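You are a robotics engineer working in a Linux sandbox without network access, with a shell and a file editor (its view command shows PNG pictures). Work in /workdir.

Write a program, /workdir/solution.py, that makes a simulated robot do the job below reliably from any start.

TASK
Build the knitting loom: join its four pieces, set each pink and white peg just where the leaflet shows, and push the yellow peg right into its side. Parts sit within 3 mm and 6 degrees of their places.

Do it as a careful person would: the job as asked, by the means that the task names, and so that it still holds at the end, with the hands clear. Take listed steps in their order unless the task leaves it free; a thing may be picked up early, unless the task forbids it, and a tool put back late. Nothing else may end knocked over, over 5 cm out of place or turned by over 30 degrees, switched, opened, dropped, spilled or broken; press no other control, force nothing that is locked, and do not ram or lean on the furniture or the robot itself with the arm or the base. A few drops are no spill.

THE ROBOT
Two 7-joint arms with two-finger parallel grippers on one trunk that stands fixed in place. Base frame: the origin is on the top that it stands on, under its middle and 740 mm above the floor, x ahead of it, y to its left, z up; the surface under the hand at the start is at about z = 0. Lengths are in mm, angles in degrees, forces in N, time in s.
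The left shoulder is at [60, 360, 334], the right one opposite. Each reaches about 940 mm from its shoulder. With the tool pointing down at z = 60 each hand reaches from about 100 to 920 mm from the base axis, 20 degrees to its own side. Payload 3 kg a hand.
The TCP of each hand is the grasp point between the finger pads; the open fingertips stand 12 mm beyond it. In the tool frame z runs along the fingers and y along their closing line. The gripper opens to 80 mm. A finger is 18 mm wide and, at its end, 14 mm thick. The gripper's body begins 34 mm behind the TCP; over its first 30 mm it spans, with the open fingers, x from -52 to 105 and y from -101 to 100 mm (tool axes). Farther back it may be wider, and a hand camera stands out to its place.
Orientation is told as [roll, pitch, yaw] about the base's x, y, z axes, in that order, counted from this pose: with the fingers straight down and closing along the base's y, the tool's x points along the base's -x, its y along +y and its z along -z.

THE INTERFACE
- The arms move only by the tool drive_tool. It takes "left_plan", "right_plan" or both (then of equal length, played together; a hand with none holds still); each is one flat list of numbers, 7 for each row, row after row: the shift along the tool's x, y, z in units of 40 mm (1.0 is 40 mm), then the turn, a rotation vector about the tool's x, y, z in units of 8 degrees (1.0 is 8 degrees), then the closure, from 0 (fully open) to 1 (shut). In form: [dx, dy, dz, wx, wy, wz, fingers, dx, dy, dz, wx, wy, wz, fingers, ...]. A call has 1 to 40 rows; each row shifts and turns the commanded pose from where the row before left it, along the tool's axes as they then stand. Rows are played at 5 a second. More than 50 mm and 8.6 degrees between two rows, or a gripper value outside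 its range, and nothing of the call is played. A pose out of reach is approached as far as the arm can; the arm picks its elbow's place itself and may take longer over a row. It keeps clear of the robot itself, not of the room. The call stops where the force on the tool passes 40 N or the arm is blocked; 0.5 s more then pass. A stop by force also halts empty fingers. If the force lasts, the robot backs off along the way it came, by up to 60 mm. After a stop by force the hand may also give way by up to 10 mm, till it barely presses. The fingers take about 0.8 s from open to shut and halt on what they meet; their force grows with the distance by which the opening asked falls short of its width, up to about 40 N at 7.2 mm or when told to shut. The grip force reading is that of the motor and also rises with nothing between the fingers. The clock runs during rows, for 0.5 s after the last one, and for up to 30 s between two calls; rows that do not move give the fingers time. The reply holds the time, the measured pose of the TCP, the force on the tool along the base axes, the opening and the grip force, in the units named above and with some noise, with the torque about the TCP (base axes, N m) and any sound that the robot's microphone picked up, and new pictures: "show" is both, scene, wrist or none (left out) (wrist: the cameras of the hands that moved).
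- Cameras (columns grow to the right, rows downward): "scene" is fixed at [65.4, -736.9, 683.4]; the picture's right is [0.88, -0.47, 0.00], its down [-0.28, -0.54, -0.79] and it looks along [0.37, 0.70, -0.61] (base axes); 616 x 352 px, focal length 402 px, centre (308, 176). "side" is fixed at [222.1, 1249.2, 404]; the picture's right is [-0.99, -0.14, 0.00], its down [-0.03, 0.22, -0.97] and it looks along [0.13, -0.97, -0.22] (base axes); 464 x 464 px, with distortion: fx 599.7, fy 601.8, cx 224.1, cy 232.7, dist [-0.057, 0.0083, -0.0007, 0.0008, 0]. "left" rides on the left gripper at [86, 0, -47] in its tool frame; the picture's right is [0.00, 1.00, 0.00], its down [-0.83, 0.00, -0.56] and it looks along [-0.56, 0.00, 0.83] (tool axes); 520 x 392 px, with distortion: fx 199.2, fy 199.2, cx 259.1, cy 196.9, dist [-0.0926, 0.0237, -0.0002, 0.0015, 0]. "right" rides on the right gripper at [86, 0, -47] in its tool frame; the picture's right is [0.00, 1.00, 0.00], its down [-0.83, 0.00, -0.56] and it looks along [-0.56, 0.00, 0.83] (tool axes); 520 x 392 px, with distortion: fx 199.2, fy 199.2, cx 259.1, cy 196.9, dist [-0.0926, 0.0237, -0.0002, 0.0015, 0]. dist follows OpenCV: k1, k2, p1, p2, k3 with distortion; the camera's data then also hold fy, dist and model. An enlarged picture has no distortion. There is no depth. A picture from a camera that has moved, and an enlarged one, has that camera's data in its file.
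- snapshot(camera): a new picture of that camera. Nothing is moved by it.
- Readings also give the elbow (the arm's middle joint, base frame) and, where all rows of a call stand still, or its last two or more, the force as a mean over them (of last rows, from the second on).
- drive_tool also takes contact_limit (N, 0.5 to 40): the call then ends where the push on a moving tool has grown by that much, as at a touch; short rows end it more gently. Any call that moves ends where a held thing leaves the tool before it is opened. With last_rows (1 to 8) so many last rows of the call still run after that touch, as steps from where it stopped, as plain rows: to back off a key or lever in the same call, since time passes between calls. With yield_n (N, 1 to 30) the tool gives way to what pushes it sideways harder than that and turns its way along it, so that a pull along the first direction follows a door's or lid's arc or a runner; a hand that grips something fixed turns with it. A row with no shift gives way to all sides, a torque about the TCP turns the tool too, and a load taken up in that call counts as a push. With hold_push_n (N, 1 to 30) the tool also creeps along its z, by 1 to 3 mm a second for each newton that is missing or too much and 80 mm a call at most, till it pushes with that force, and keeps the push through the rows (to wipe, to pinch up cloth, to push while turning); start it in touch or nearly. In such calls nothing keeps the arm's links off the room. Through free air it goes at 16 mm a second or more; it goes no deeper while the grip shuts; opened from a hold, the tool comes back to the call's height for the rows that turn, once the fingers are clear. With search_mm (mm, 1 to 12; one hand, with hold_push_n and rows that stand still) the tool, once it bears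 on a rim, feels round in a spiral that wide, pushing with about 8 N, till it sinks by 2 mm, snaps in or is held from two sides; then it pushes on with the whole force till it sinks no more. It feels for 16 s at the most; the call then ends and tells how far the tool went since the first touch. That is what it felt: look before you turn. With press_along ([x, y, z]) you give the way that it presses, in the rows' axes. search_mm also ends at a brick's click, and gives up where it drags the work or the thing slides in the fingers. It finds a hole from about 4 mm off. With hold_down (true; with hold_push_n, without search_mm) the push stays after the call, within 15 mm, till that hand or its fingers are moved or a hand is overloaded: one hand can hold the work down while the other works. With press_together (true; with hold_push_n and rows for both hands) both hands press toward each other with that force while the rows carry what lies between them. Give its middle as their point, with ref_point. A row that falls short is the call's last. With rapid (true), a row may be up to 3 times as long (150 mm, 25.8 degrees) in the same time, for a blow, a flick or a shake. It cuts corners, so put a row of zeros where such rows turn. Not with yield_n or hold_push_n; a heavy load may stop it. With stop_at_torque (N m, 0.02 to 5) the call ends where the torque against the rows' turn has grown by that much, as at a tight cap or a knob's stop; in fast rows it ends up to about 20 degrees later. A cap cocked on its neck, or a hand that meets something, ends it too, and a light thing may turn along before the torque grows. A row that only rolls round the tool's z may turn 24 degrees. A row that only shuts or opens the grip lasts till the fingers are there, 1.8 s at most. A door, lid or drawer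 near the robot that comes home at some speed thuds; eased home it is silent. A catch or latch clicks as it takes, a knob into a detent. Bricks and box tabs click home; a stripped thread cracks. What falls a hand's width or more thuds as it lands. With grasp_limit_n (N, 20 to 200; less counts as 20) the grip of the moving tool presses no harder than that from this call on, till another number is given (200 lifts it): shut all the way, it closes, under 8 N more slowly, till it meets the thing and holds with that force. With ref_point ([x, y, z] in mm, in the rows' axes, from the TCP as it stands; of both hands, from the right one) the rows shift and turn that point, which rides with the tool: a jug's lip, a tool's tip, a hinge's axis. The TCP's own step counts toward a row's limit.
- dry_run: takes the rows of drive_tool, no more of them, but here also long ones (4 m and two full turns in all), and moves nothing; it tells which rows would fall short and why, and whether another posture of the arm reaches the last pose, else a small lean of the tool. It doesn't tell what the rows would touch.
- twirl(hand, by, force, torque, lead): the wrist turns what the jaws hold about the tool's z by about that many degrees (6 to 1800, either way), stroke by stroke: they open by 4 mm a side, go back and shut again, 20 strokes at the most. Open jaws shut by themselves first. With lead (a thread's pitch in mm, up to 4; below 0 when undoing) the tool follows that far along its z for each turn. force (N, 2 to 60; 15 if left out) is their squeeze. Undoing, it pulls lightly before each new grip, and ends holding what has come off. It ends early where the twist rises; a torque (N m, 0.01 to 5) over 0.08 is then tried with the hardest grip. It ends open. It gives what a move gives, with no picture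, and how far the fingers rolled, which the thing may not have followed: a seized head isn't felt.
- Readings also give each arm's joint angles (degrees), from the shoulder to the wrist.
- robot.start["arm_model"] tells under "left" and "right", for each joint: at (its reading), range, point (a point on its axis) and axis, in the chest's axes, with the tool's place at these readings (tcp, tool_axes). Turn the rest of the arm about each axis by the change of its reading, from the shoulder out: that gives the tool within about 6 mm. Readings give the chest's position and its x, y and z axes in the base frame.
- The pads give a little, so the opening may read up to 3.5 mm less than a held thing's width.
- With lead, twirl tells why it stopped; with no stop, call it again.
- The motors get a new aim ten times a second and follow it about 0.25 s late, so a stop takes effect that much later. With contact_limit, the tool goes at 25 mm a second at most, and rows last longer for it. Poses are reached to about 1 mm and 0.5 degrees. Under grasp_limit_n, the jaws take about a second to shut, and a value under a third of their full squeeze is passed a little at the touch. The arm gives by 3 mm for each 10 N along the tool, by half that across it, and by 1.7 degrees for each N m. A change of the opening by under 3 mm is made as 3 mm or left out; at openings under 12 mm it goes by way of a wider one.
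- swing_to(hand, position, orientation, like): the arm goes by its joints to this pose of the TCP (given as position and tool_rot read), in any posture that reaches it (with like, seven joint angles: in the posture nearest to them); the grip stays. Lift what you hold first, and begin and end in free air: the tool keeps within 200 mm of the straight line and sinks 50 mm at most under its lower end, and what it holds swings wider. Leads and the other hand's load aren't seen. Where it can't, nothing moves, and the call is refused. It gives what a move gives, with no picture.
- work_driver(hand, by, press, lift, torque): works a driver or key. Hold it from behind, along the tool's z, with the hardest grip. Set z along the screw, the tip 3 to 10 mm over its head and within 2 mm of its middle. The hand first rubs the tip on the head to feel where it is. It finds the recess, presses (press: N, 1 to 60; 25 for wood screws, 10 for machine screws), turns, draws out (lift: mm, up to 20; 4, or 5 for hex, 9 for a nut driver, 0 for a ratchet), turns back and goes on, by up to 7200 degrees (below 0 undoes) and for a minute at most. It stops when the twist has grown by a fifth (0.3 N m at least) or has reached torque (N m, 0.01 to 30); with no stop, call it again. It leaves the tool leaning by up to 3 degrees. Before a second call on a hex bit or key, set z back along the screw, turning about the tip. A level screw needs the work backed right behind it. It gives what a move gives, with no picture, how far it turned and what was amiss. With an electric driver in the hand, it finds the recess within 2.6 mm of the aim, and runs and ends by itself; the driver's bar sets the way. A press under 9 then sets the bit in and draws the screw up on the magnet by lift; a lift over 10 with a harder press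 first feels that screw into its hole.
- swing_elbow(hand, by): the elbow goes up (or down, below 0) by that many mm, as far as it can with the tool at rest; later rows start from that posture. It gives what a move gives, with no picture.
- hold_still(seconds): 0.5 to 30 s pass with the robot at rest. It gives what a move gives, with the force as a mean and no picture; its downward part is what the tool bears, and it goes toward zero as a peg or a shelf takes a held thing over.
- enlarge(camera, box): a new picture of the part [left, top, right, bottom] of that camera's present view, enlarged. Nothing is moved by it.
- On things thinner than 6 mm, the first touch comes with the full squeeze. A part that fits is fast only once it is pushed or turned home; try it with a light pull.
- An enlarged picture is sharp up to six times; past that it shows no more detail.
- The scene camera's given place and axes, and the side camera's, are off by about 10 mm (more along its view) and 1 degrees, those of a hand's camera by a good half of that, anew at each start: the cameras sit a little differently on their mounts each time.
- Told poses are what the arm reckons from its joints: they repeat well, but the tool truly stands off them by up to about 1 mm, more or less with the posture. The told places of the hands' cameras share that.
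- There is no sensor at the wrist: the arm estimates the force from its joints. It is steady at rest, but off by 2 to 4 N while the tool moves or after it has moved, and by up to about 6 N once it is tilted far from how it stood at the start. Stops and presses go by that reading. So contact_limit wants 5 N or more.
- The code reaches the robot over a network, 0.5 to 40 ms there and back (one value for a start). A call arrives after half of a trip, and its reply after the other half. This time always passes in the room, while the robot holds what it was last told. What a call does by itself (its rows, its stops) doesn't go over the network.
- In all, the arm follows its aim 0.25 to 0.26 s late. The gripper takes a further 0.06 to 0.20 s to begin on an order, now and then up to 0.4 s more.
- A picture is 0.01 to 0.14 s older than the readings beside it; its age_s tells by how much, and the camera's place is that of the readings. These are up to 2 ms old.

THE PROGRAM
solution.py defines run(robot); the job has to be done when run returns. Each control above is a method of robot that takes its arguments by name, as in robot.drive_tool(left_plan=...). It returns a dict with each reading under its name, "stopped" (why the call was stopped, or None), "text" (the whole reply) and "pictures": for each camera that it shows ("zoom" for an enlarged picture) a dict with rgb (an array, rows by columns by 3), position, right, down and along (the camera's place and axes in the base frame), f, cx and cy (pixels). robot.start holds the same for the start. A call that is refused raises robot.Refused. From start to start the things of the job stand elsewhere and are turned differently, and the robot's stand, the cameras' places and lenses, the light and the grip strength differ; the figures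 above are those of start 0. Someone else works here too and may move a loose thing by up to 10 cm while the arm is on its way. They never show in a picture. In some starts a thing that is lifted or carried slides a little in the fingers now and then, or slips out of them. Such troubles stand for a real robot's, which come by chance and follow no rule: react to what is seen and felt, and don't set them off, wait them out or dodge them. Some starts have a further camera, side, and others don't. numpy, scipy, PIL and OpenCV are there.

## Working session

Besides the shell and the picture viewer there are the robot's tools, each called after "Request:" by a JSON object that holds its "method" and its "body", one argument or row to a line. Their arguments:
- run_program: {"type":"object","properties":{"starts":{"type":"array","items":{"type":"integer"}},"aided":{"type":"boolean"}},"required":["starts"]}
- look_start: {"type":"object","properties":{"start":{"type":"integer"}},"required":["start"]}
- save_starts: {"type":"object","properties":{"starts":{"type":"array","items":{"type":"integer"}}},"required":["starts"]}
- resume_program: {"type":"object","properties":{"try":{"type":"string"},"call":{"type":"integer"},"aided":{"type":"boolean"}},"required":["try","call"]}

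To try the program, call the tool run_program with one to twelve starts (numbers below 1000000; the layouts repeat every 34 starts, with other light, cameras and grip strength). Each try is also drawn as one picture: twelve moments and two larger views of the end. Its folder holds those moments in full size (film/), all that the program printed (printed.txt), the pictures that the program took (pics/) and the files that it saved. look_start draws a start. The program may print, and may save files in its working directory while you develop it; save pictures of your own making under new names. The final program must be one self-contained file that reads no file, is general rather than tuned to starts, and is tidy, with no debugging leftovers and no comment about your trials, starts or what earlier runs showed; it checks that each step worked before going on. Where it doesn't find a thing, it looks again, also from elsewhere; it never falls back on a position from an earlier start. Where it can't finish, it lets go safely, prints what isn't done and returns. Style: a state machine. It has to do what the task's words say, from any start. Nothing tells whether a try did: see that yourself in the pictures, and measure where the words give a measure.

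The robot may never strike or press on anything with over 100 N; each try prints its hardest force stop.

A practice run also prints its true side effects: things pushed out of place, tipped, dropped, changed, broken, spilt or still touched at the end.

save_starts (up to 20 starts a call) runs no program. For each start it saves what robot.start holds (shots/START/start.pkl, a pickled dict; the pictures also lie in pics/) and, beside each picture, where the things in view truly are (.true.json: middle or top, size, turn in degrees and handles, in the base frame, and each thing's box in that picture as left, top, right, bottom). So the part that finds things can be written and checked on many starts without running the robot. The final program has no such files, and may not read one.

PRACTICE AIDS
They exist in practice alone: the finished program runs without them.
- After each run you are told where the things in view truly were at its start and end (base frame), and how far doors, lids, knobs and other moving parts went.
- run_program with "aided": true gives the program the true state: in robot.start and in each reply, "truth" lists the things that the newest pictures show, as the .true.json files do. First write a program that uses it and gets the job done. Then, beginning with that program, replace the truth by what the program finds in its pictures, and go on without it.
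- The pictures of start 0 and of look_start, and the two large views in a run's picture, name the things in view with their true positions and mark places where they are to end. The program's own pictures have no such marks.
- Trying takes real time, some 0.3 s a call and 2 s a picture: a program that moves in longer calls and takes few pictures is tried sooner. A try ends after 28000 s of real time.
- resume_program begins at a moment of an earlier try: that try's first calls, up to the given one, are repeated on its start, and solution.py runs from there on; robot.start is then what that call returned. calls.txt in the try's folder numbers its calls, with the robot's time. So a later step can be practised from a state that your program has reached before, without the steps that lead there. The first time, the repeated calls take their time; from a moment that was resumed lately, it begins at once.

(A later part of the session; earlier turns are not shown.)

```bash
cd /workdir && cat src/00_head.py src/50_world.py; cat dev/stuck.py dev/chaos2.py
```

```text
"""Builds the knitting loom with two arms.  Lengths are in mm, angles in degrees, forces in N.

The hand cameras map the table and are calibrated on the fingers and the pieces.  A state machine then
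lays the purple bar on a free spot, lowers the two bends and the teal bar onto their dovetails, sets the
pink and the white pegs and pushes the yellow peg in.  Every step is aimed and checked by camera.
"""
import itertools
import math
from collections import Counter
from dataclasses import dataclass, replace
from enum import Enum, auto
from functools import cached_property

import cv2
import numpy as np
from numpy.linalg import inv
from scipy import ndimage
from scipy.optimize import least_squares
from scipy.spatial import cKDTree
from scipy.spatial.transform import Rotation


# ---------------------------------------------------------------- poses (4 x 4 matrices)

def frame(x=0.0, y=0.0, z=0.0, yaw=0.0, pitch=0.0, roll=0.0):
    cy, sy, cp, sp, cr, sr = (f(math.radians(a)) for a in (yaw, pitch, roll) for f in (math.cos, math.sin))
    return np.array([[cy * cp, cy * sp * sr - sy * cr, cy * sp * cr + sy * sr, x],
                     [sy * cp, sy * sp * sr + cy * cr, sy * sp * cr - cy * sr, y],
                     [-sp, cp * sr, cp * cr, z],
                     [0.0, 0.0, 0.0, 1.0]])


FINGERS_DOWN = frame(pitch=180)


def tool_frame(x, y, z, yaw, lean=0.0):
    """A tool pose; a positive lean about the closing line raises the camera's side."""
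    return frame(x, y, z, yaw, lean) @ FINGERS_DOWN


def twist(six):
    """The pose made of a shift and a rotation vector."""
    pose = np.eye(4)
    pose[:3, :3] = cv2.Rodrigues(np.radians(np.asarray(six[3:], float)))[0]
    pose[:3, 3] = six[:3]
    return pose


def untwist(pose):
    return np.r_[pose[:3, 3], Rotation.from_matrix(pose[:3, :3]).as_rotvec(degrees=True)]


def carry(pose, points):
    return np.asarray(points, float) @ pose[:3, :3].T + pose[:3, 3]


def shifted(pose, by):
    moved = pose.copy()
    moved[:3, 3] += by
    return moved


def raised(pose, by):
    return shifted(pose, (0, 0, by))


def heading(vector):
    return math.degrees(math.atan2(vector[1], vector[0]))


def yaw_of(pose):
    return heading(pose[:2, 0])


def wrap(angle):
    return (angle + 180) % 360 - 180


def norm(vector):
    return float(np.linalg.norm(vector))


def apart(a, b):
    """The horizontal distance between two poses."""
    return norm(a[:2, 3] - b[:2, 3])


def levelled(pose, z=0.0):
    return frame(pose[0, 3], pose[1, 3], z, yaw_of(pose))


def cube(middle, half):
    return box_corners([(-half, half)] * 3) + middle


def box_corners(box):
    return np.array(list(itertools.product(*box)), float)


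def box_distance(points, boxes):
    """Signed distances (points by boxes) to boxes given as ((x0, x1), (y0, y1), (z0, z1))."""
    boxes = np.asarray(boxes, float)
    beyond = np.abs(points[:, None] - boxes.mean(2)) - (boxes[:, :, 1] - boxes[:, :, 0]) / 2
    return np.sqrt((np.maximum(beyond, 0) ** 2).sum(2)) + np.minimum(beyond.max(2), 0)


def ramp(value, zero, one):
    return np.clip((value - zero) / (one - zero), 0, 1)
# ---------------------------------------------------------------- keeping clear

WRIST_BOX = ((-55, 55), (-55, 55), (-300, -150))
FOREARM_BOX = ((-50, 50), (-55, 130), (-50, 50))
TRUNK_BALLS = np.array([[0, 0, z, 52] for z in (0, 25, 50)] + [[45, y, 95, 30] for y in (-12, 12)]
                       + [[30 - z / 5, 0, z, 45] for z in range(100, 701, 30)], float)
COLUMN_BALLS = np.array([[-85, 0, 0, 108], [60, 0, 334, 98]] + [[0, 0, z, 98] for z in range(0, 361, 30)], float)
FLOOR = np.mgrid[60:640:15, -930:660:15].reshape(2, -1).T.astype(float)


def lowest_points(pose, boxes):
    boxes = np.asarray(boxes, float)
    return carry(pose, boxes.mean(2))[:, 2] - np.ptp(boxes, axis=2) @ np.abs(pose[2, :3]) / 2


class Room:
    """The obstacles at one moment, and the questions that a plan asks about them."""
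    CELL = 4.0
    CORNER = np.array([-200.0, -1200.0])

    def __init__(self, clutter, things, arms):
        self.wall, self.table = clutter.wall, clutter.outline
        self.large = np.vstack([TRUNK_BALLS] + [COLUMN_BALLS + [*arm.base, 0] for arm in arms])
        self.small = np.vstack([clutter.balls] + [thing.balls() for thing in things])
        self.tree = cKDTree(self.small[:, :3])
        self.spaces = {}

    def gap(self, pose, boxes, limit):
        """The least distance, up to the limit, from boxes at this pose to an obstacle."""
        boxes = np.asarray(boxes, float)
        middles, sizes = carry(pose, boxes.mean(2)), np.ptp(boxes, axis=2)
        spans = np.linalg.norm(sizes, axis=1) / 2 + limit + 8
        near = set().union(*self.tree.query_ball_point(middles, spans, return_sorted=False))
        balls = np.vstack([self.large, self.small[list(near)]])
        to_balls = box_distance(carry(inv(pose), balls[:, :3]), boxes) - balls[:, 3:]
        to_wall = self.wall[2] - middles[:, :2] @ self.wall[:2] - sizes @ np.abs(self.wall[:2] @ pose[:2, :3]) / 2
        return min(limit, to_balls.min(), to_wall.min() - 10)

    def hand_gap(self, pose, width, limit):
        boxes = hand_boxes(width) + [WRIST_BOX]
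        lowest = lowest_points(pose, boxes)
        return -1.0 if lowest[:6].min() < 0.5 or lowest[6:].min() < 6 else self.gap(pose, boxes, limit)

    def sight_gap(self, point, eye):
        """How closely the line of sight to a point passes an obstacle."""
        line = point + np.outer(np.arange(20, 90, 6), (eye - point) / norm(eye - point))
        distances, nearest = self.tree.query(line)
        return (distances - self.small[nearest, 3]).min()

    def free_space(self, places, above=-1.0):
        """For places on the table, the distance to its edge or to an obstacle that rises above a height."""
        if above not in self.spaces:
            self.spaces[above] = self._map_space(above)
        space = self.spaces[above]
        cells = np.clip(np.int32(np.round((places - self.CORNER) / self.CELL)), 0, np.array(space.shape[::-1]) - 1)
        return space[cells[..., 1], cells[..., 0]]

    def _map_space(self, above):
        free = np.zeros((550, 275), np.uint8)
        cv2.fillPoly(free, [np.int32((self.table - self.CORNER) / self.CELL)], 1)
        if above > 0:
            free[:, :int((self.wall[2] - self.CORNER[0]) / self.CELL)] = 1
        balls = np.vstack([self.large, self.small])
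        balls = balls[balls[:, 2] + balls[:, 3] > above]
        for column, row, radius in np.unique(np.int32(np.round(np.c_[balls[:, :2] - self.CORNER, balls[:, 3]]
                                                               / self.CELL)), axis=0).tolist():
            cv2.circle(free, (column, row), radius, 0, -1)
        return cv2.distanceTransform(free, cv2.DIST_L2, 5) * self.CELL

    def route(self, arm, start, goal, width, load=None, high=False):
        """Poses that lead up, round the arm's base and down to the goal; None if there is no clear way.

        A load is a shape and its pose in the hand.  Everything passes above the height of a peg.
        """
        def hang(pose):
            lowest = lowest_points(pose, hand_boxes(width)).min()
            return pose[2, 3] - (min(lowest, carry(pose @ load[1], load[0].bounds)[:, 2].min()) if load else lowest)

        def clear(pose):
            return (self.hand_gap(pose, width, 16) >= 16
                    and (load is None or self.gap(pose @ load[1], [load[0].box], 12) >= 12))

        first, last = arm.stance(start), arm.stance(goal)
        least = max(hang(start), hang(goal))
        for height, radius in itertools.product((least + 85, least + 160, 300)[high:], (None, 420, 340)):
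            ends = [np.r_[stance[:2], max(stance[2], height), stance[3:]] for stance in (first, last)]
            corners = ends if radius is None else [ends[0], *(np.r_[s[0], radius, s[2:]] for s in ends), ends[1]]
            way = [arm.pose_at(corners[0])]
            for a, b in zip(corners, corners[1:]):
                span = np.abs(b - a) * [math.radians(max(a[1], b[1])) / 110, 1 / 110, 1 / 110, 1 / 24, 1 / 24, 1 / 24]
                count = math.ceil(max(span.max(), abs(b[0] - a[0] + b[3] - a[3]) / 24, 1e-3))
                way += [arm.pose_at(stance) for stance in np.linspace(a, b, count + 1)[1:]]
            if all(arm.spare_reach(pose) > -3 for pose in way[1:]) and all(clear(pose) for pose in way[1:-1]):
                return [way[0], None, *way[1:], None, goal]
        return None
import sys,time
sys.path.insert(0,'/workdir/dev')
from lib import *
for run,call in [a.split(':') for a in sys.argv[1:]]:
    job=before(run,int(call)+1,'choose'); t0=time.time()
    seats=next(s for s in ([x for x in st if x not in job.loom.parts] for st in STEPS) if s)
    opts=list(itertools.islice(job.options(seats),200))
    print(run,call,seats[0],len(opts),round(time.time()-t0),'s', [(t.name,t.place.round()) for t in job.things if t.shape in (BAR,BEND)])
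    for t in opts[:4]: print('   ',t.thing.name,t.arm.name,round(t.cost,1),'open',t.grasp.opening,'skew',t.grasp.skew,t.arm.stance(t.pick).round(),'->',t.berth.seat,t.berth.pose[:3,3].round(),t.berth.pose[2,:3].round(1))
# dev only: lets go of things on their way, to exercise the recovery
import random
CHAOS = {'at': {1: 1, 2: 1, 3: 2}, 'stop': 4, 'from': 0.6}
_carry0, _choose0 = Job.carry, Job.choose
def _chaos(self):
    task, arm = self.task, self.task.arm
    if not hasattr(self, 'rng'): self.rng = random.Random(int(sum(t.place.sum() for t in self.things))); self.dropped = Counter()
    n = len(self.loom.parts)
    if task.berth.seat and self.dropped[n] < CHAOS['at'].get(n, 0):
        self.dropped[n] += 1
        way = self.way_to(arm, task.over_berth(self.held), task.thing); rows = arm.rows(way[:-1])
        k = self.rng.randrange(int(CHAOS['from'] * (len(rows) - 2)), len(rows) - 1)
        for row in rows[k:]: row[6] = 1 - task.grasp.opening / OPEN
        say('  CHAOS drop', task.thing.name, k, len(rows)); arm.closure = rows[-1][6]; arm.play(rows[:k + 3]); self.held = None
        say('  CHAOS at', arm.pose[:3, 3])
        raise Trouble('chaos')
    return _carry0(self)
def _choose(self):
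    say('  tumbled', [(t.name, t.place.round(), t.pose[2, :3].round(2)) for t in self.things if t.shape in (BAR, BEND) and t.tumbled])
    return State.PARK if len(self.loom.parts) >= CHAOS['stop'] else _choose0(self)
Job.carry, Job.choose = _chaos, _choose
MOST_SETBACKS = 7
```

```bash
cd /workdir && bash dev/build.sh && python3 -c "import ast;ast.parse(open('solution.py').read());print('ok')" && awk 'length>120' src/*.py; cat src/40_arms.py src/55_loom.py
```

```text
ok
# ---------------------------------------------------------------- moving the arms

class Trouble(Exception):
    """A step did not go as it should."""


class Rig:
    """The robot's controls, its latest readings and its two arms."""

    def __init__(self, robot):
        self.robot = robot
        self.readings = dict(robot.start)
        self.arms = [Arm(self, "right", -1), Arm(self, "left", 1)]

    def call(self, control, **arguments):
        try:
            reply = getattr(self.robot, control)(**arguments)
        except self.robot.Refused as refusal:
            raise Trouble(f"{control} was refused: {refusal}") from None
        if control != "dry_run":
            self.readings.update(reply)
        return reply


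class Arm:
    """One arm with its hand and camera.

    A stance is a tool pose told from the arm's base: bearing, radius, height, yaw from the bearing, pitch, roll.
    The drift takes a pose as the latest picture has it to the same pose as the arm's readings have it.
    """
    SHOULDER_HEIGHT = 334.0
    PARKING, FAR_PARKING = -45, -100
    TILES = ([30, 0, 270, 181], [250, 0, 490, 181], [30, 160, 270, 341], [250, 160, 490, 341])

    def __init__(self, rig, name, side):
        self.rig = rig
        self.name = name
        self.side = side
        self.base = np.add(rig.readings["arm_model"][name]["point"][0], rig.readings["chest position"]) * [1, 1, 0]
        self.lens = {key: rig.readings["pictures"][name].get(key) for key in ("f", "cx", "cy", "dist")}
        self.camera = Camera()
        self.closure = 0.0
        self.drift = np.eye(4)
        self.parked = None

    def reading(self, name):
        return np.array(self.rig.readings[f"{self.name}_{name}"], float)

    @property
    def pose(self):
        roll, pitch, yaw = self.reading("tool_rot")
        return frame(*self.reading("position"), yaw, pitch, roll) @ FINGERS_DOWN

    @property
    def width(self):
        return float(self.reading("gripper_width"))

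    @property
    def twisted(self):
        """Whether the upper arm has rolled so far round that a long swing may run the first joint into its stop."""
        return abs(self.reading("joint angles")[2]) > 90

    @property
    def other(self):
        return next(arm for arm in self.rig.arms if arm is not self)

    def stance(self, pose):
        offset = pose[:3, 3] - self.base
        turn = (pose @ FINGERS_DOWN)[:3, :3]
        yaw = wrap(yaw_of(turn) - heading(offset) + 45 * self.side) - 45 * self.side
        return np.array([heading(offset), norm(offset[:2]), offset[2], yaw,
                         -math.degrees(math.asin(turn[2, 0])), heading(turn[2, :0:-1])])

    def pose_at(self, stance):
        bearing, radius, z, yaw, pitch, roll = stance
        place = carry(frame(*self.base, bearing), [radius, 0, z])
        return frame(*place, bearing + yaw, pitch, roll) @ FINGERS_DOWN

    def wrist(self, pose):
        """Where the forearm ends for a tool pose if the elbow is up, with x pointing away from the arm's base."""
        plane = frame(yaw=heading(pose[:3, 3] - self.base))
        outward = carry(plane, [-pose[2, 2], 0, plane[:3, 0] @ pose[:3, 2]])
        return shifted(plane, pose[:3, 3] - 207 * pose[:3, 2] - 88 * outward / norm(outward))

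    def spare_reach(self, pose):
        """How far the pose is from the limits of the elbow, in mm, and of the wrist's roll, in degrees."""
        span, yaw = norm(self.wrist(pose)[:3, 3] - self.base - [0, 0, self.SHOULDER_HEIGHT]), self.stance(pose)[3]
        return min(span - 216, 700 - span, 105 - self.side * yaw, 195 + self.side * yaw)

    def balls(self, with_hand):
        """Balls that cover the base and the upper arm, and perhaps the rest of the arm."""
        joints = [self.base, self.base + [0, 0, self.SHOULDER_HEIGHT], self.reading("elbow")]
        if with_hand:
            joints += list(carry(self.pose, [[0, 0, -260], [0, 0, -60]]))
        return np.array([[*(self.base - [85, 0, 0]), 108]]
                        + [[*point, 85] for a, b in zip(joints, joints[1:]) for point in np.linspace(a, b, 7)])

    def rows(self, poses, step=40.0, turn=8.0):
        """Rows along straight lines from the present pose through the poses; None stands for a row of rest."""
        here, rows = self.pose, []
        for pose in poses:
            six = np.zeros(6) if pose is None else untwist(inv(here) @ pose)
            count = max(1, math.ceil(norm(six[:3]) / step), math.ceil(norm(six[3:]) / turn))
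            shift, spin = six[:3] / count, six[3:] / count
            for _ in range(count):
                rows.append([*(shift / 40), *(spin / 8), self.closure])
                shift = shift @ twist([0, 0, 0, *spin])[:3, :3]
            here = here if pose is None else pose
        return rows

    def play(self, rows, **options):
        """Plays rows; tells why they were stopped, or None."""
        self.parked = None
        for first in range(0, len(rows), 40):
            plan = {f"{self.name}_plan": [float(value) for row in rows[first:first + 40] for value in row]}
            stopped = self.rig.call("drive_tool", **plan, **options)["stopped"]
            if stopped:
                return stopped
        return None

    def try_move(self, *poses, step=40.0, turn=8.0, **options):
        return self.play(self.rows(poses, step, turn), **options)

    def move(self, *poses, **options):
        """Moves through the poses and makes sure that the hand arrives."""
        stopped = self.try_move(*poses, **options)
        miss = untwist(inv(self.pose) @ next(pose for pose in poses[::-1] if pose is not None))
        if stopped or norm(miss[:3]) > 8 or norm(miss[3:]) > 4:
            raise Trouble(f"the {self.name} hand did not arrive: {stopped or 'out of reach'}")

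    def can_follow(self, poses):
        """Whether the robot says that the hand can go through these poses from where it is."""
        poses = [pose for pose in poses if pose is not None]
        rows = self.rows([poses[k] for k in np.unique(np.linspace(0, len(poses) - 1, 40).round().astype(int))],
                         math.inf, math.inf)
        if np.linalg.norm(np.array(rows)[:, 3:6], axis=1).sum() * 8 > 715:
            return False
        reply = self.rig.call("dry_run", **{f"{self.name}_plan": [float(value) for row in rows for value in row]})
        return not any("fall short" in key for key in reply)

    def grip(self, width):
        """Sends the fingers to an opening; a jolt halts them, and they are then sent on."""
        self.closure = 1 - width / OPEN
        if self.try_move(None):
            self.try_move(None)

    def feel_round(self, direction):
        """Presses in a direction and feels round in a small spiral until the held thing sinks in."""
        self.try_move(None, hold_push_n=9, search_mm=3, press_along=(direction @ self.pose[:3, :3]).tolist())

    def perch(self, bearing):
        """Swings the camera high over the table, into a relaxed posture; the bearing counts toward the middle."""
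        yaw = -self.side * bearing
        tool = self.pose_at([yaw, 320, 470, 0, 25, 0]) @ frame(*-MOUNT[:3, 3])
        stopped = self.rig.call("swing_to", hand=self.name, position=tool[:3, 3].tolist(), orientation=[0, 25, yaw],
                                like=[bearing, 0, 0, 110, 0, 100, 0])["stopped"]
        if stopped:
            raise Trouble(f"the {self.name} arm was stopped: {stopped}")
        self.parked = bearing if bearing in (self.PARKING, self.FAR_PARKING) else None

    def picture(self, box):
        reply = self.rig.call("enlarge", camera=self.name, box=[float(edge) for edge in box])
        view = View(reply["pictures"]["zoom"], self.camera, self.pose, self.width,
                    np.vstack([self.balls(False), self.other.balls(True)]))
        self.drift = self.pose @ inv(view.tool)
        return view

    def tiles(self):
        return [self.picture(box) for box in self.TILES]

    def look(self, points):
        """An enlarged picture that shows these points as far as the camera does."""
        seen = carry(inv(self.pose @ self.camera.mount @ self.camera.error), points)
        rays = np.clip(seen[:, :2] / np.maximum(seen[:, 2:], 10), -1.5, 1.5)
        squares = (rays ** 2).sum(1, keepdims=True)
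        k1, k2 = (0, 0) if self.lens["dist"] is None else self.lens["dist"][:2]
        pixels = [self.lens["cx"], self.lens["cy"]] + self.lens["f"] * rays * (1 + k1 * squares + k2 * squares ** 2)
        size = np.array([520.0, 392.0])
        low, high = np.clip(pixels.min(0) - 6, 0, size), np.clip(pixels.max(0) + 6, 0, size)
        half = size / 2 * np.clip(((high - low) / size).max(), 1 / 6, 0.95)
        middle = np.clip((low + high) / 2, half, size - half)
        return self.picture(np.r_[middle - half, middle + half])
# ---------------------------------------------------------------- the loom

# The loom's frame is in its middle, on the table, with the purple bar at -y and its side hole facing -y.
# As on the leaflet, the pegs alternate all the way round, with a white one in the middle of the purple bar.
PIECES = {"purple bar": frame(y=-50), "right bend": frame(57.5), "left bend": frame(-57.5, yaw=180),
          "teal bar": frame(y=50)}
BENDS = {"right bend": -1, "left bend": 1}
HOLES = ([("purple bar", k) for k in range(3)] + [("right bend", k) for k in range(4)]
         + [("teal bar", k) for k in (2, 1, 0)] + [("left bend", k) for k in range(4)])
PEG_SEATS = {f"{('pink', 'white')[number % 2]} peg {number // 2 + 1}": hole for number, hole in enumerate(HOLES)}
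YELLOW = "yellow peg"
KINDS = {"purple bar": (BAR, "purple"), "right bend": (BEND, "teal"), "left bend": (BEND, "teal"),
         "teal bar": (BAR, "teal"), **{seat: (PEG, seat.split()[0]) for seat in [*PEG_SEATS, YELLOW]}}
STEPS = [["purple bar"], list(BENDS), ["teal bar"], *([seat for seat in PEG_SEATS if seat.startswith(colour)]
                                                      for colour in ("pink", "white")), [YELLOW]]
SEATED = 2.5
NEARLY_SEATED = 9.0


def open_socket(bend, seat):
    """The middle of the socket of a seated bend that takes the teal bar."""
    return carry(bend.pose, [5, -50 * BENDS[seat], 0])


@dataclass
class Berth:
    """A place for a thing.  The thing goes in along its own -z, by `depth`, at the mouths given in its frame."""
    seat: str
    hosts: list
    offset: np.ndarray
    depth: float = 0.0
    mouths: tuple = ((0, 0, 0),)

    @property
    def pose(self):
        if len(self.hosts) == 2:
            right, left = map(open_socket, self.hosts, BENDS)
            span = right - left
            slope = math.degrees(math.asin(span[2] / norm(span)))
            return frame(*(right + left) / 2, heading(span), -slope) @ self.offset
        return self.hosts[0].pose @ self.offset if self.hosts else self.offset

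    @property
    def outward(self):
        return self.pose[:3, 2] if self.hosts else np.array([0.0, 0.0, 1.0])

    def turned(self, turn):
        return replace(self, offset=self.offset @ turn)


class Loom:
    """The site and the things that sit in their seats so far."""

    def __init__(self, site=None):
        self.site = site
        self.parts = {}

    @property
    def pieces(self):
        return [self.parts[seat] for seat in PIECES if seat in self.parts]

    @property
    def pegs(self):
        return [self.parts[seat] for seat in PEG_SEATS if seat in self.parts]

    def berth(self, seat):
        """The berth of a seat, or None while the pieces that form it are missing."""
        if seat == "purple bar":
            return Berth(seat, [], self.site @ PIECES[seat])
        needs = list(BENDS) if seat == "teal bar" else [PEG_SEATS[seat][0] if seat in PEG_SEATS else "purple bar"]
        if any(piece not in self.parts for piece in needs):
            return None
        hosts = [self.parts[piece] for piece in needs]
        if seat == "teal bar":
            return Berth(seat, hosts, np.eye(4), HEIGHT, ((62, 0, 0), (-62, 0, 0)))
        if seat in BENDS:
            return Berth(seat, hosts, inv(PIECES["purple bar"]) @ PIECES[seat], HEIGHT, ((5, 50 * BENDS[seat], 0),))
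        if seat == YELLOW:
            return Berth(seat, hosts, SIDE_HOLE @ frame(z=-PEG_TIP), PEG_TIP)
        return Berth(seat, hosts, hosts[0].shape.peg_seats[PEG_SEATS[seat][1]], PEG_TIP)

    def misfit(self, seat, thing):
        """How far, in mm, a thing is from its seat."""
        berth = self.berth(seat)
        if thing.shape is PEG:
            axis = np.outer([PEG_TIP, 35], [0, 0, 1])
            misses = carry(inv(berth.pose) @ thing.pose, axis) - axis
            return max(misses[:, 2].max(), np.linalg.norm(misses, axis=1).max() / 1.5)
        return min(np.linalg.norm(thing.bounds - carry(berth.pose @ turn, thing.shape.bounds), axis=1).max()
                   for turn in symmetries(thing))

    def engaged(self, berth, thing):
        """Whether a thing has entered a berth, however far."""
        return bool(berth.hosts) and self.misfit(berth.seat, thing) < NEARLY_SEATED

    def open_seats(self, thing):
        return [seat for seat, kind in KINDS.items() if kind == (thing.shape, thing.colour) and seat not in self.parts]

    def take(self, seat, thing):
        """Records a thing as seated; the teal bar's frame is turned to agree with the loom's."""
        if seat == "teal bar" and thing.pose[:3, 0] @ self.berth(seat).pose[:3, 0] < 0:
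            thing.pose = thing.pose @ frame(yaw=180)
        self.parts[seat] = thing

    def settle(self):
        """Lets the site and the seated pegs follow the pieces."""
        if self.parts:
            self.site = levelled(self.parts["purple bar"].pose) @ inv(PIECES["purple bar"])
        for seat in set(self.parts) - set(PIECES):
            self.parts[seat].pose = self.berth(seat).pose

    def square_up(self):
        """Lays the pieces level; once the ring is closed they can only lie as drawn, about their common middle."""
        for piece in self.pieces:
            piece.pose = levelled(piece.pose)
        if len(self.pieces) == len(PIECES):
            places = np.array([piece.pose[:3, 3] for piece in self.pieces])
            drawn = np.array([offset[:3, 3] for offset in PIECES.values()])
            yaw = heading([(drawn * places).sum(), np.cross(drawn, places)[:, 2].sum()])
            for seat, offset in PIECES.items():
                self.parts[seat].pose = frame(*places.mean(0)[:2], 0, yaw) @ offset
        self.settle()

    @classmethod
    def recognised(cls, things, purple):
        """The loom formed by a purple bar and whatever else sits at or near its seat."""
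        loom = cls()
        loom.parts["purple bar"] = purple
        for seat in list(KINDS)[1:]:
            for thing in of_kind(things, *KINDS[seat]) if loom.berth(seat) else []:
                if seat not in loom.parts and loom.misfit(seat, thing) < NEARLY_SEATED:
                    loom.take(seat, thing)
        loom.settle()
        return loom

    @classmethod
    def finished(cls, site):
        """How the loom would stand at a site."""
        loom = cls(site)
        for seat, kind in KINDS.items():
            loom.parts[seat] = Thing(*kind, loom.berth(seat).pose)
        return loom


def symmetries(thing):
    """The turns that leave a thing looking the same."""
    if thing.shape is PEG and thing.upright:
        return [frame(yaw=yaw) for yaw in range(0, 360, 15)]
    return [frame(), frame(yaw=180)] if (thing.shape, thing.colour) == (BAR, "teal") else [frame()]
```

```bash
cd /workdir && cat src/10_shapes.py
```

```text
# ---------------------------------------------------------------- the parts

HEIGHT = 22.0
BEVEL = 0.6
FLAT = 3.5
PEG_LENGTH = 52.5
PEG_TIP = 14.0


@dataclass
class Contour:
    """Points on the edges that a camera sees, in the shape's own frame."""
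    points: np.ndarray
    tangents: np.ndarray
    outward: np.ndarray
    kinds: np.ndarray

    SKYLINE, CREASE, HOLE = range(3)

    def select(self, keep):
        return Contour(self.points[keep], self.tangents[keep], self.outward[keep], self.kinds[keep])

    def moved(self, pose):
        turn = pose[:3, :3].T
        return Contour(carry(pose, self.points), self.tangents @ turn, self.outward @ turn, self.kinds)

    @staticmethod
    def joined(parts):
        return Contour(*map(np.concatenate, zip(*(vars(part).values() for part in parts))))


class Prism:
    """A flat part: an anticlockwise outline drawn up from z = 0, with chamfered holes."""
    CELL = 0.25
    REACH = 91

    def __init__(self, outline, holes=(), height=HEIGHT, all_drilled=True):
        self.outline = np.array(outline, float)
        self.holes = np.array(holes if all_drilled else (), float).reshape(-1, 2)
        self.peg_seats = [frame(x, y, height - PEG_TIP) for x, y in holes]
        self.height = height
        self.box = (*zip(self.outline.min(0), self.outline.max(0)), (0, height))
        self.middle = np.mean(self.box, 1)
        self.bounds = np.vstack([np.c_[self.outline, np.full(len(self.outline), z)] for z in (0, height)])
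        self.rim, self.along = self._walk_round()
        self.mask = np.zeros((int(2 * self.REACH / self.CELL),) * 2, np.uint8)
        cv2.fillPoly(self.mask, [np.int32(np.round((self.outline + self.REACH) / self.CELL))], 1)
        self.mask = cv2.erode(self.mask, np.ones((3, 3)))
        grid = np.mgrid[-self.REACH:self.REACH:7, -self.REACH:self.REACH:7].reshape(2, -1).T
        plan = np.vstack([grid[self.covers(grid)], self.rim[::2]])
        self.solid = np.vstack([np.insert(grid[self.covers(grid)], 2, z, axis=1) for z in (4, 11, 18)]).astype(float)
        self.balls = np.vstack([np.c_[plan, np.full(len(plan), height), np.zeros(len(plan))],
                                np.c_[self.rim[::2], np.tile([height / 2, 0], (len(self.rim[::2]), 1))]])

    def _walk_round(self):
        points, tangents = [], []
        for a, b in zip(self.outline, np.roll(self.outline, -1, 0)):
            length = norm(b - a)
            steps = [length / 2] if length < 4 else np.linspace(1.2, length - 1.2, round(length / 2.2))
            points += [a + (b - a) * s / length for s in steps]
            tangents += [(b - a) / length] * len(steps)
        return np.array(points), np.array(tangents)

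    def covers(self, points):
        cells = np.clip(np.round((points[..., :2] + self.REACH) / self.CELL).astype(int), 0, len(self.mask) - 1)
        return self.mask[cells[..., 1], cells[..., 0]] > 0

    def hides(self, points, eye):
        """Which points lie behind this part as seen from the eye."""
        sight = eye - points
        low, high = (np.transpose(self.box)[:, None] - points) / (sight + 1e-9)
        enter, leave = np.clip([np.minimum(low, high).max(1), np.maximum(low, high).min(1)], 0, 1)[..., None]
        share = enter + (leave - enter) * [0.03, 0.08, 0.16, 0.3, 0.45, 0.6, 0.8, 1]
        crossings = points[:, None] + share[..., None] * sight[:, None]
        return (self.covers(crossings) & (share > 0.004) & (leave > enter)).any(1)

    def contour(self, eye):
        parts = [self._rim_contour(eye, self.height, 1), self._rim_contour(eye, 0, -1)]
        if eye[2] > self.height:
            parts += [bore_contour(np.r_[hole, self.height], eye) for hole in self.holes]
        if eye[2] - self.middle[2] < 0.25 * norm(eye - self.middle):
            parts.append(self._corner_contour(eye))
        return Contour.joined(parts)

    def _rim_contour(self, eye, level, up):
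        """The edge round the upper or the lower face."""
        points = np.c_[self.rim, np.full(len(self.rim), level)]
        tangents = np.c_[self.along, np.zeros(len(self.rim))]
        outward = np.cross(tangents, [0, 0, 1])
        sight = (eye - points) / np.linalg.norm(eye - points, axis=1, keepdims=True)
        facing = (sight * outward).sum(1)
        wall, face = facing > 0.06, up * (eye[2] - level) > 0
        points[wall, 2] -= up * (BEVEL / 3 if face else BEVEL) * ramp(np.abs(sight[wall, 2]), 0.1, 0.3)
        seen = wall | (facing < 0.005) if face else wall & ~self.hides(points, eye)
        kinds = np.where(wall & face, Contour.CREASE, Contour.SKYLINE)
        return Contour(points, tangents, outward + [0, 0, up], kinds).select(seen)

    def _corner_contour(self, eye):
        """The edges from face to face at the outline's jutting corners."""
        sides = np.roll(self.outline, -1, 0) - self.outline
        after = np.cross(np.c_[sides, np.zeros(len(sides))], [0, 0, 1]) / np.linalg.norm(sides, axis=1, keepdims=True)
        before = np.roll(after, 1, 0)
        corners, heights = np.nonzero(np.outer(np.cross(before, after)[:, 2] > 0.5, np.ones(8)))
        outward = (before + after)[corners]
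        points = np.c_[self.outline[corners], self.height * (heights + 1) / 9] - BEVEL / 3 * outward
        walls = sum(((eye - points) * normals[corners]).sum(1) > 0 for normals in (before, after))
        contour = Contour(points, np.tile([0, 0, 1], (len(points), 1)), outward,
                          np.where(walls == 2, Contour.CREASE, Contour.SKYLINE))
        return contour.select((walls > 0) & ~self.hides(points + BEVEL * outward, eye))


def bore_contour(mouth, eye, count=20):
    """The lower edge of the chamfer of an upright hole, as far as the rim leaves it in sight."""
    turn = np.arange(count) * 2 * np.pi / count
    radial = np.c_[np.cos(turn), np.sin(turn), np.zeros(count)]
    points = mouth + 4.1 * radial - [0, 0, 1]
    sight = eye - points
    seen = (sight * radial).sum(1) < 1.05 * sight[:, 2]
    return Contour(points, np.cross(radial, [0, 0, 1]), -radial, np.full(count, Contour.HOLE)).select(seen)


class Turned:
    """A round part along z, tip at the origin, made of convex sections given as (z, radius) lists."""

    def __init__(self, sections):
        turn = np.arange(48) * 2 * np.pi / 48
        self.sections = [np.vstack([np.c_[r * np.cos(turn), r * np.sin(turn), np.full(48, z)] for z, r in section])
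                         for section in sections]
        self.profile = np.array([ring for section in sections for ring in section], float)
        widest, length = self.profile[:, 1].max(), self.profile[:, 0].max()
        self.box = ((-widest, widest), (-widest, widest), (0, length))
        self.middle = np.mean(self.box, 1)
        self.bounds = np.vstack(self.sections)[::4]
        self.balls = np.array([[0, 0, z, r] for z, r in
                               [(4, 4.5), (9, 4.5), (16, 6.3), (23, 6.3), (30, 6.3), (37, 6.3), (length - 6.5, 7.8)]])

    def radius(self, z):
        return np.interp(z, self.profile[:, 0] + np.arange(len(self.profile)) * 1e-6, self.profile[:, 1], 0, 0)

    def hides(self, points, eye):
        sight = eye - points
        share = np.clip(-(points[:, :2] * sight[:, :2]).sum(1) / ((sight[:, :2] ** 2).sum(1) + 1e-9), 0, 1)
        length = np.linalg.norm(sight, axis=1, keepdims=True)
        near = points[:, None] + (share[:, None] + np.linspace(-12, 12, 9) / length)[..., None] * sight[:, None]
        radius = self.radius(near[..., 2])
        return ((radius > 0) & (np.hypot(near[..., 0], near[..., 1]) < radius + 0.6)).any(1) & (share > 0)

    def contour(self, eye):
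        ahead = (self.middle - eye) / norm(self.middle - eye)
        across = np.cross(ahead, [0.01, 0.007, 1])
        across /= norm(across)
        axes = np.c_[across, np.cross(ahead, across)]

        def flatten(points):
            return np.float32(1000 * ((points - eye) @ axes) / ((points - eye) @ ahead)[:, None])

        hulls = [section[cv2.convexHull(flatten(section), returnPoints=False)[:, 0]] for section in self.sections]
        outlines = [flatten(hull) for hull in hulls]
        points, tangents, outward = [], [], []
        for index, hull in enumerate(hulls):
            loop = np.vstack([hull, hull[:1]])
            run = np.r_[0, np.cumsum(np.linalg.norm(np.diff(loop, axis=0) @ axes, axis=1))]
            marks = np.arange(0.3, run[-1], 0.8)
            here = np.column_stack([np.interp(marks, run, loop[:, k]) for k in range(3)])
            along = np.diff(loop, axis=0)[np.searchsorted(run, marks, side="right") - 1]
            along /= np.linalg.norm(along, axis=1, keepdims=True)
            out = np.cross(along, ahead)
            out *= np.sign((out * (here - hull.mean(0))).sum(1))[:, None]
            free = np.all([outside(flatten(here), other) > 2 for k, other in enumerate(outlines) if k != index], axis=0)
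            points.append(here[free])
            tangents.append(along[free])
            outward.append(out[free])
        points = np.vstack(points)
        return Contour(points, np.vstack(tangents), np.vstack(outward), np.full(len(points), Contour.SKYLINE))


def outside(points, hull):
    """How far points lie outside a convex polygon that runs anticlockwise."""
    normals = (np.roll(hull, -1, 0) - hull)[:, ::-1] * [1, -1]
    normals = normals / (np.linalg.norm(normals, axis=1, keepdims=True) + 1e-9)
    return (points @ normals.T - (hull * normals).sum(1)).max(1)


def arc(radius, first, last, count, x=0.0):
    return [(x + radius * math.cos(a), radius * math.sin(a)) for a in np.radians(np.linspace(first, last, count))]


def bar_outline():
    end = [(56.9, -15), (56.9, -4.95), (66.9, -7.9), (66.9, 7.9), (56.9, 4.95), (56.9, 15)]
    return end + [(-x, -y) for x, y in end]


def bend_outline():
    def socket(y):
        return [(0.2, y + 5.35), (10.3, y + 8.4), (10.3, y - 8.4), (0.2, y - 5.35)]
    return arc(64.9, -89.82, 89.82, 61) + socket(50) + arc(35.1, 89.67, -89.67, 37) + socket(-50)


def rectangle(length, width):
    return [(length / 2, -width / 2), (length / 2, width / 2), (-length / 2, width / 2), (-length / 2, -width / 2)]


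BAR = Prism(bar_outline(), [(-38, 0), (0, 0), (38, 0)])
BEND = Prism(bend_outline(), arc(50, -67.5, 67.5, 4))
RACK = Prism(rectangle(169.6, 79.5), list(itertools.product((-66, -22, 22, 66), (-22, 22))), 24.0, all_drilled=False)
CRADLE = Prism(rectangle(46, 46), height=16.0)
PEG = Turned([[(0, 3.1), (0.9, 4), (PEG_TIP, 4)],
              [(PEG_TIP, 6), (44, 6)],
              [(44, 6), (47, 7.3), (50, 6.9), (PEG_LENGTH, 3.9)]])
SIDE_HOLE = frame(19, -15, 11, yaw=-90, pitch=90)
UPSIDE_DOWN = frame(z=HEIGHT, roll=180)
ON_SIDE = [frame(z=15, roll=roll) @ frame(z=-HEIGHT / 2) for roll in (90, -90)]
ON_END = [frame(z=66.9, pitch=pitch) @ frame(z=-HEIGHT / 2) for pitch in (90, -90)]
ON_RIM = frame(z=64.9, pitch=90) @ frame(z=-HEIGHT / 2)


@dataclass(eq=False)
class Thing:
    shape: object
    colour: str
    pose: np.ndarray

    @property
    def place(self):
        return carry(self.pose, self.shape.middle)

    @property
    def bounds(self):
        return carry(self.pose, self.shape.bounds)

    @property
    def upright(self):
        return self.pose[2, 2] > 0.9

    @property
    def rise(self):
        """How far the underside of a piece or a rack is off the table at its highest corner."""
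        return self.bounds[:len(self.shape.outline), 2].max()

    @property
    def tumbled(self):
        """Whether this is a piece that doesn't lie flat on the table with its holes up."""
        return self.shape in (BAR, BEND) and self.rise > FLAT

    @property
    def name(self):
        return f"{self.colour} {'peg' if self.shape is PEG else 'bend' if self.shape is BEND else 'bar'}"

    def balls(self):
        """Balls (x, y, z, radius) that stand for the thing in checks for clearance."""
        poses = [self.pose] + [self.pose @ UPSIDE_DOWN] * bool(self.tumbled)
        return np.vstack([np.c_[carry(pose, self.shape.balls[:, :3]), self.shape.balls[:, 3]] for pose in poses])

    def settled(self, play=FLAT):
        """The thing with its pose made exact, if it is a piece or a rack that lies flat to within the play."""
        return self if self.shape is PEG or self.rise > play else replace(self, pose=levelled(self.pose))


def hidden(points, eye, things):
    """Which points lie behind one of the things."""
    behind = np.zeros(len(points), bool)
    for thing in things:
        back = inv(thing.pose)
        behind[~behind] = thing.shape.hides(carry(back, points[~behind]), carry(back, eye))
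    return behind


class Group:
    """Things taken as one rigid shape, whose frame is the base's."""

    def __init__(self, things):
        self.things = things
        self.balls = np.vstack([thing.balls() for thing in things])
        self.middle = self.balls[:, :3].mean(0)

    def contour(self, eye):
        parts = []
        for thing in self.things:
            own = thing.shape.contour(carry(inv(thing.pose), eye)).moved(thing.pose)
            parts.append(own.select(~hidden(own.points, eye, [other for other in self.things if other is not thing])))
        return Contour.joined(parts)
```

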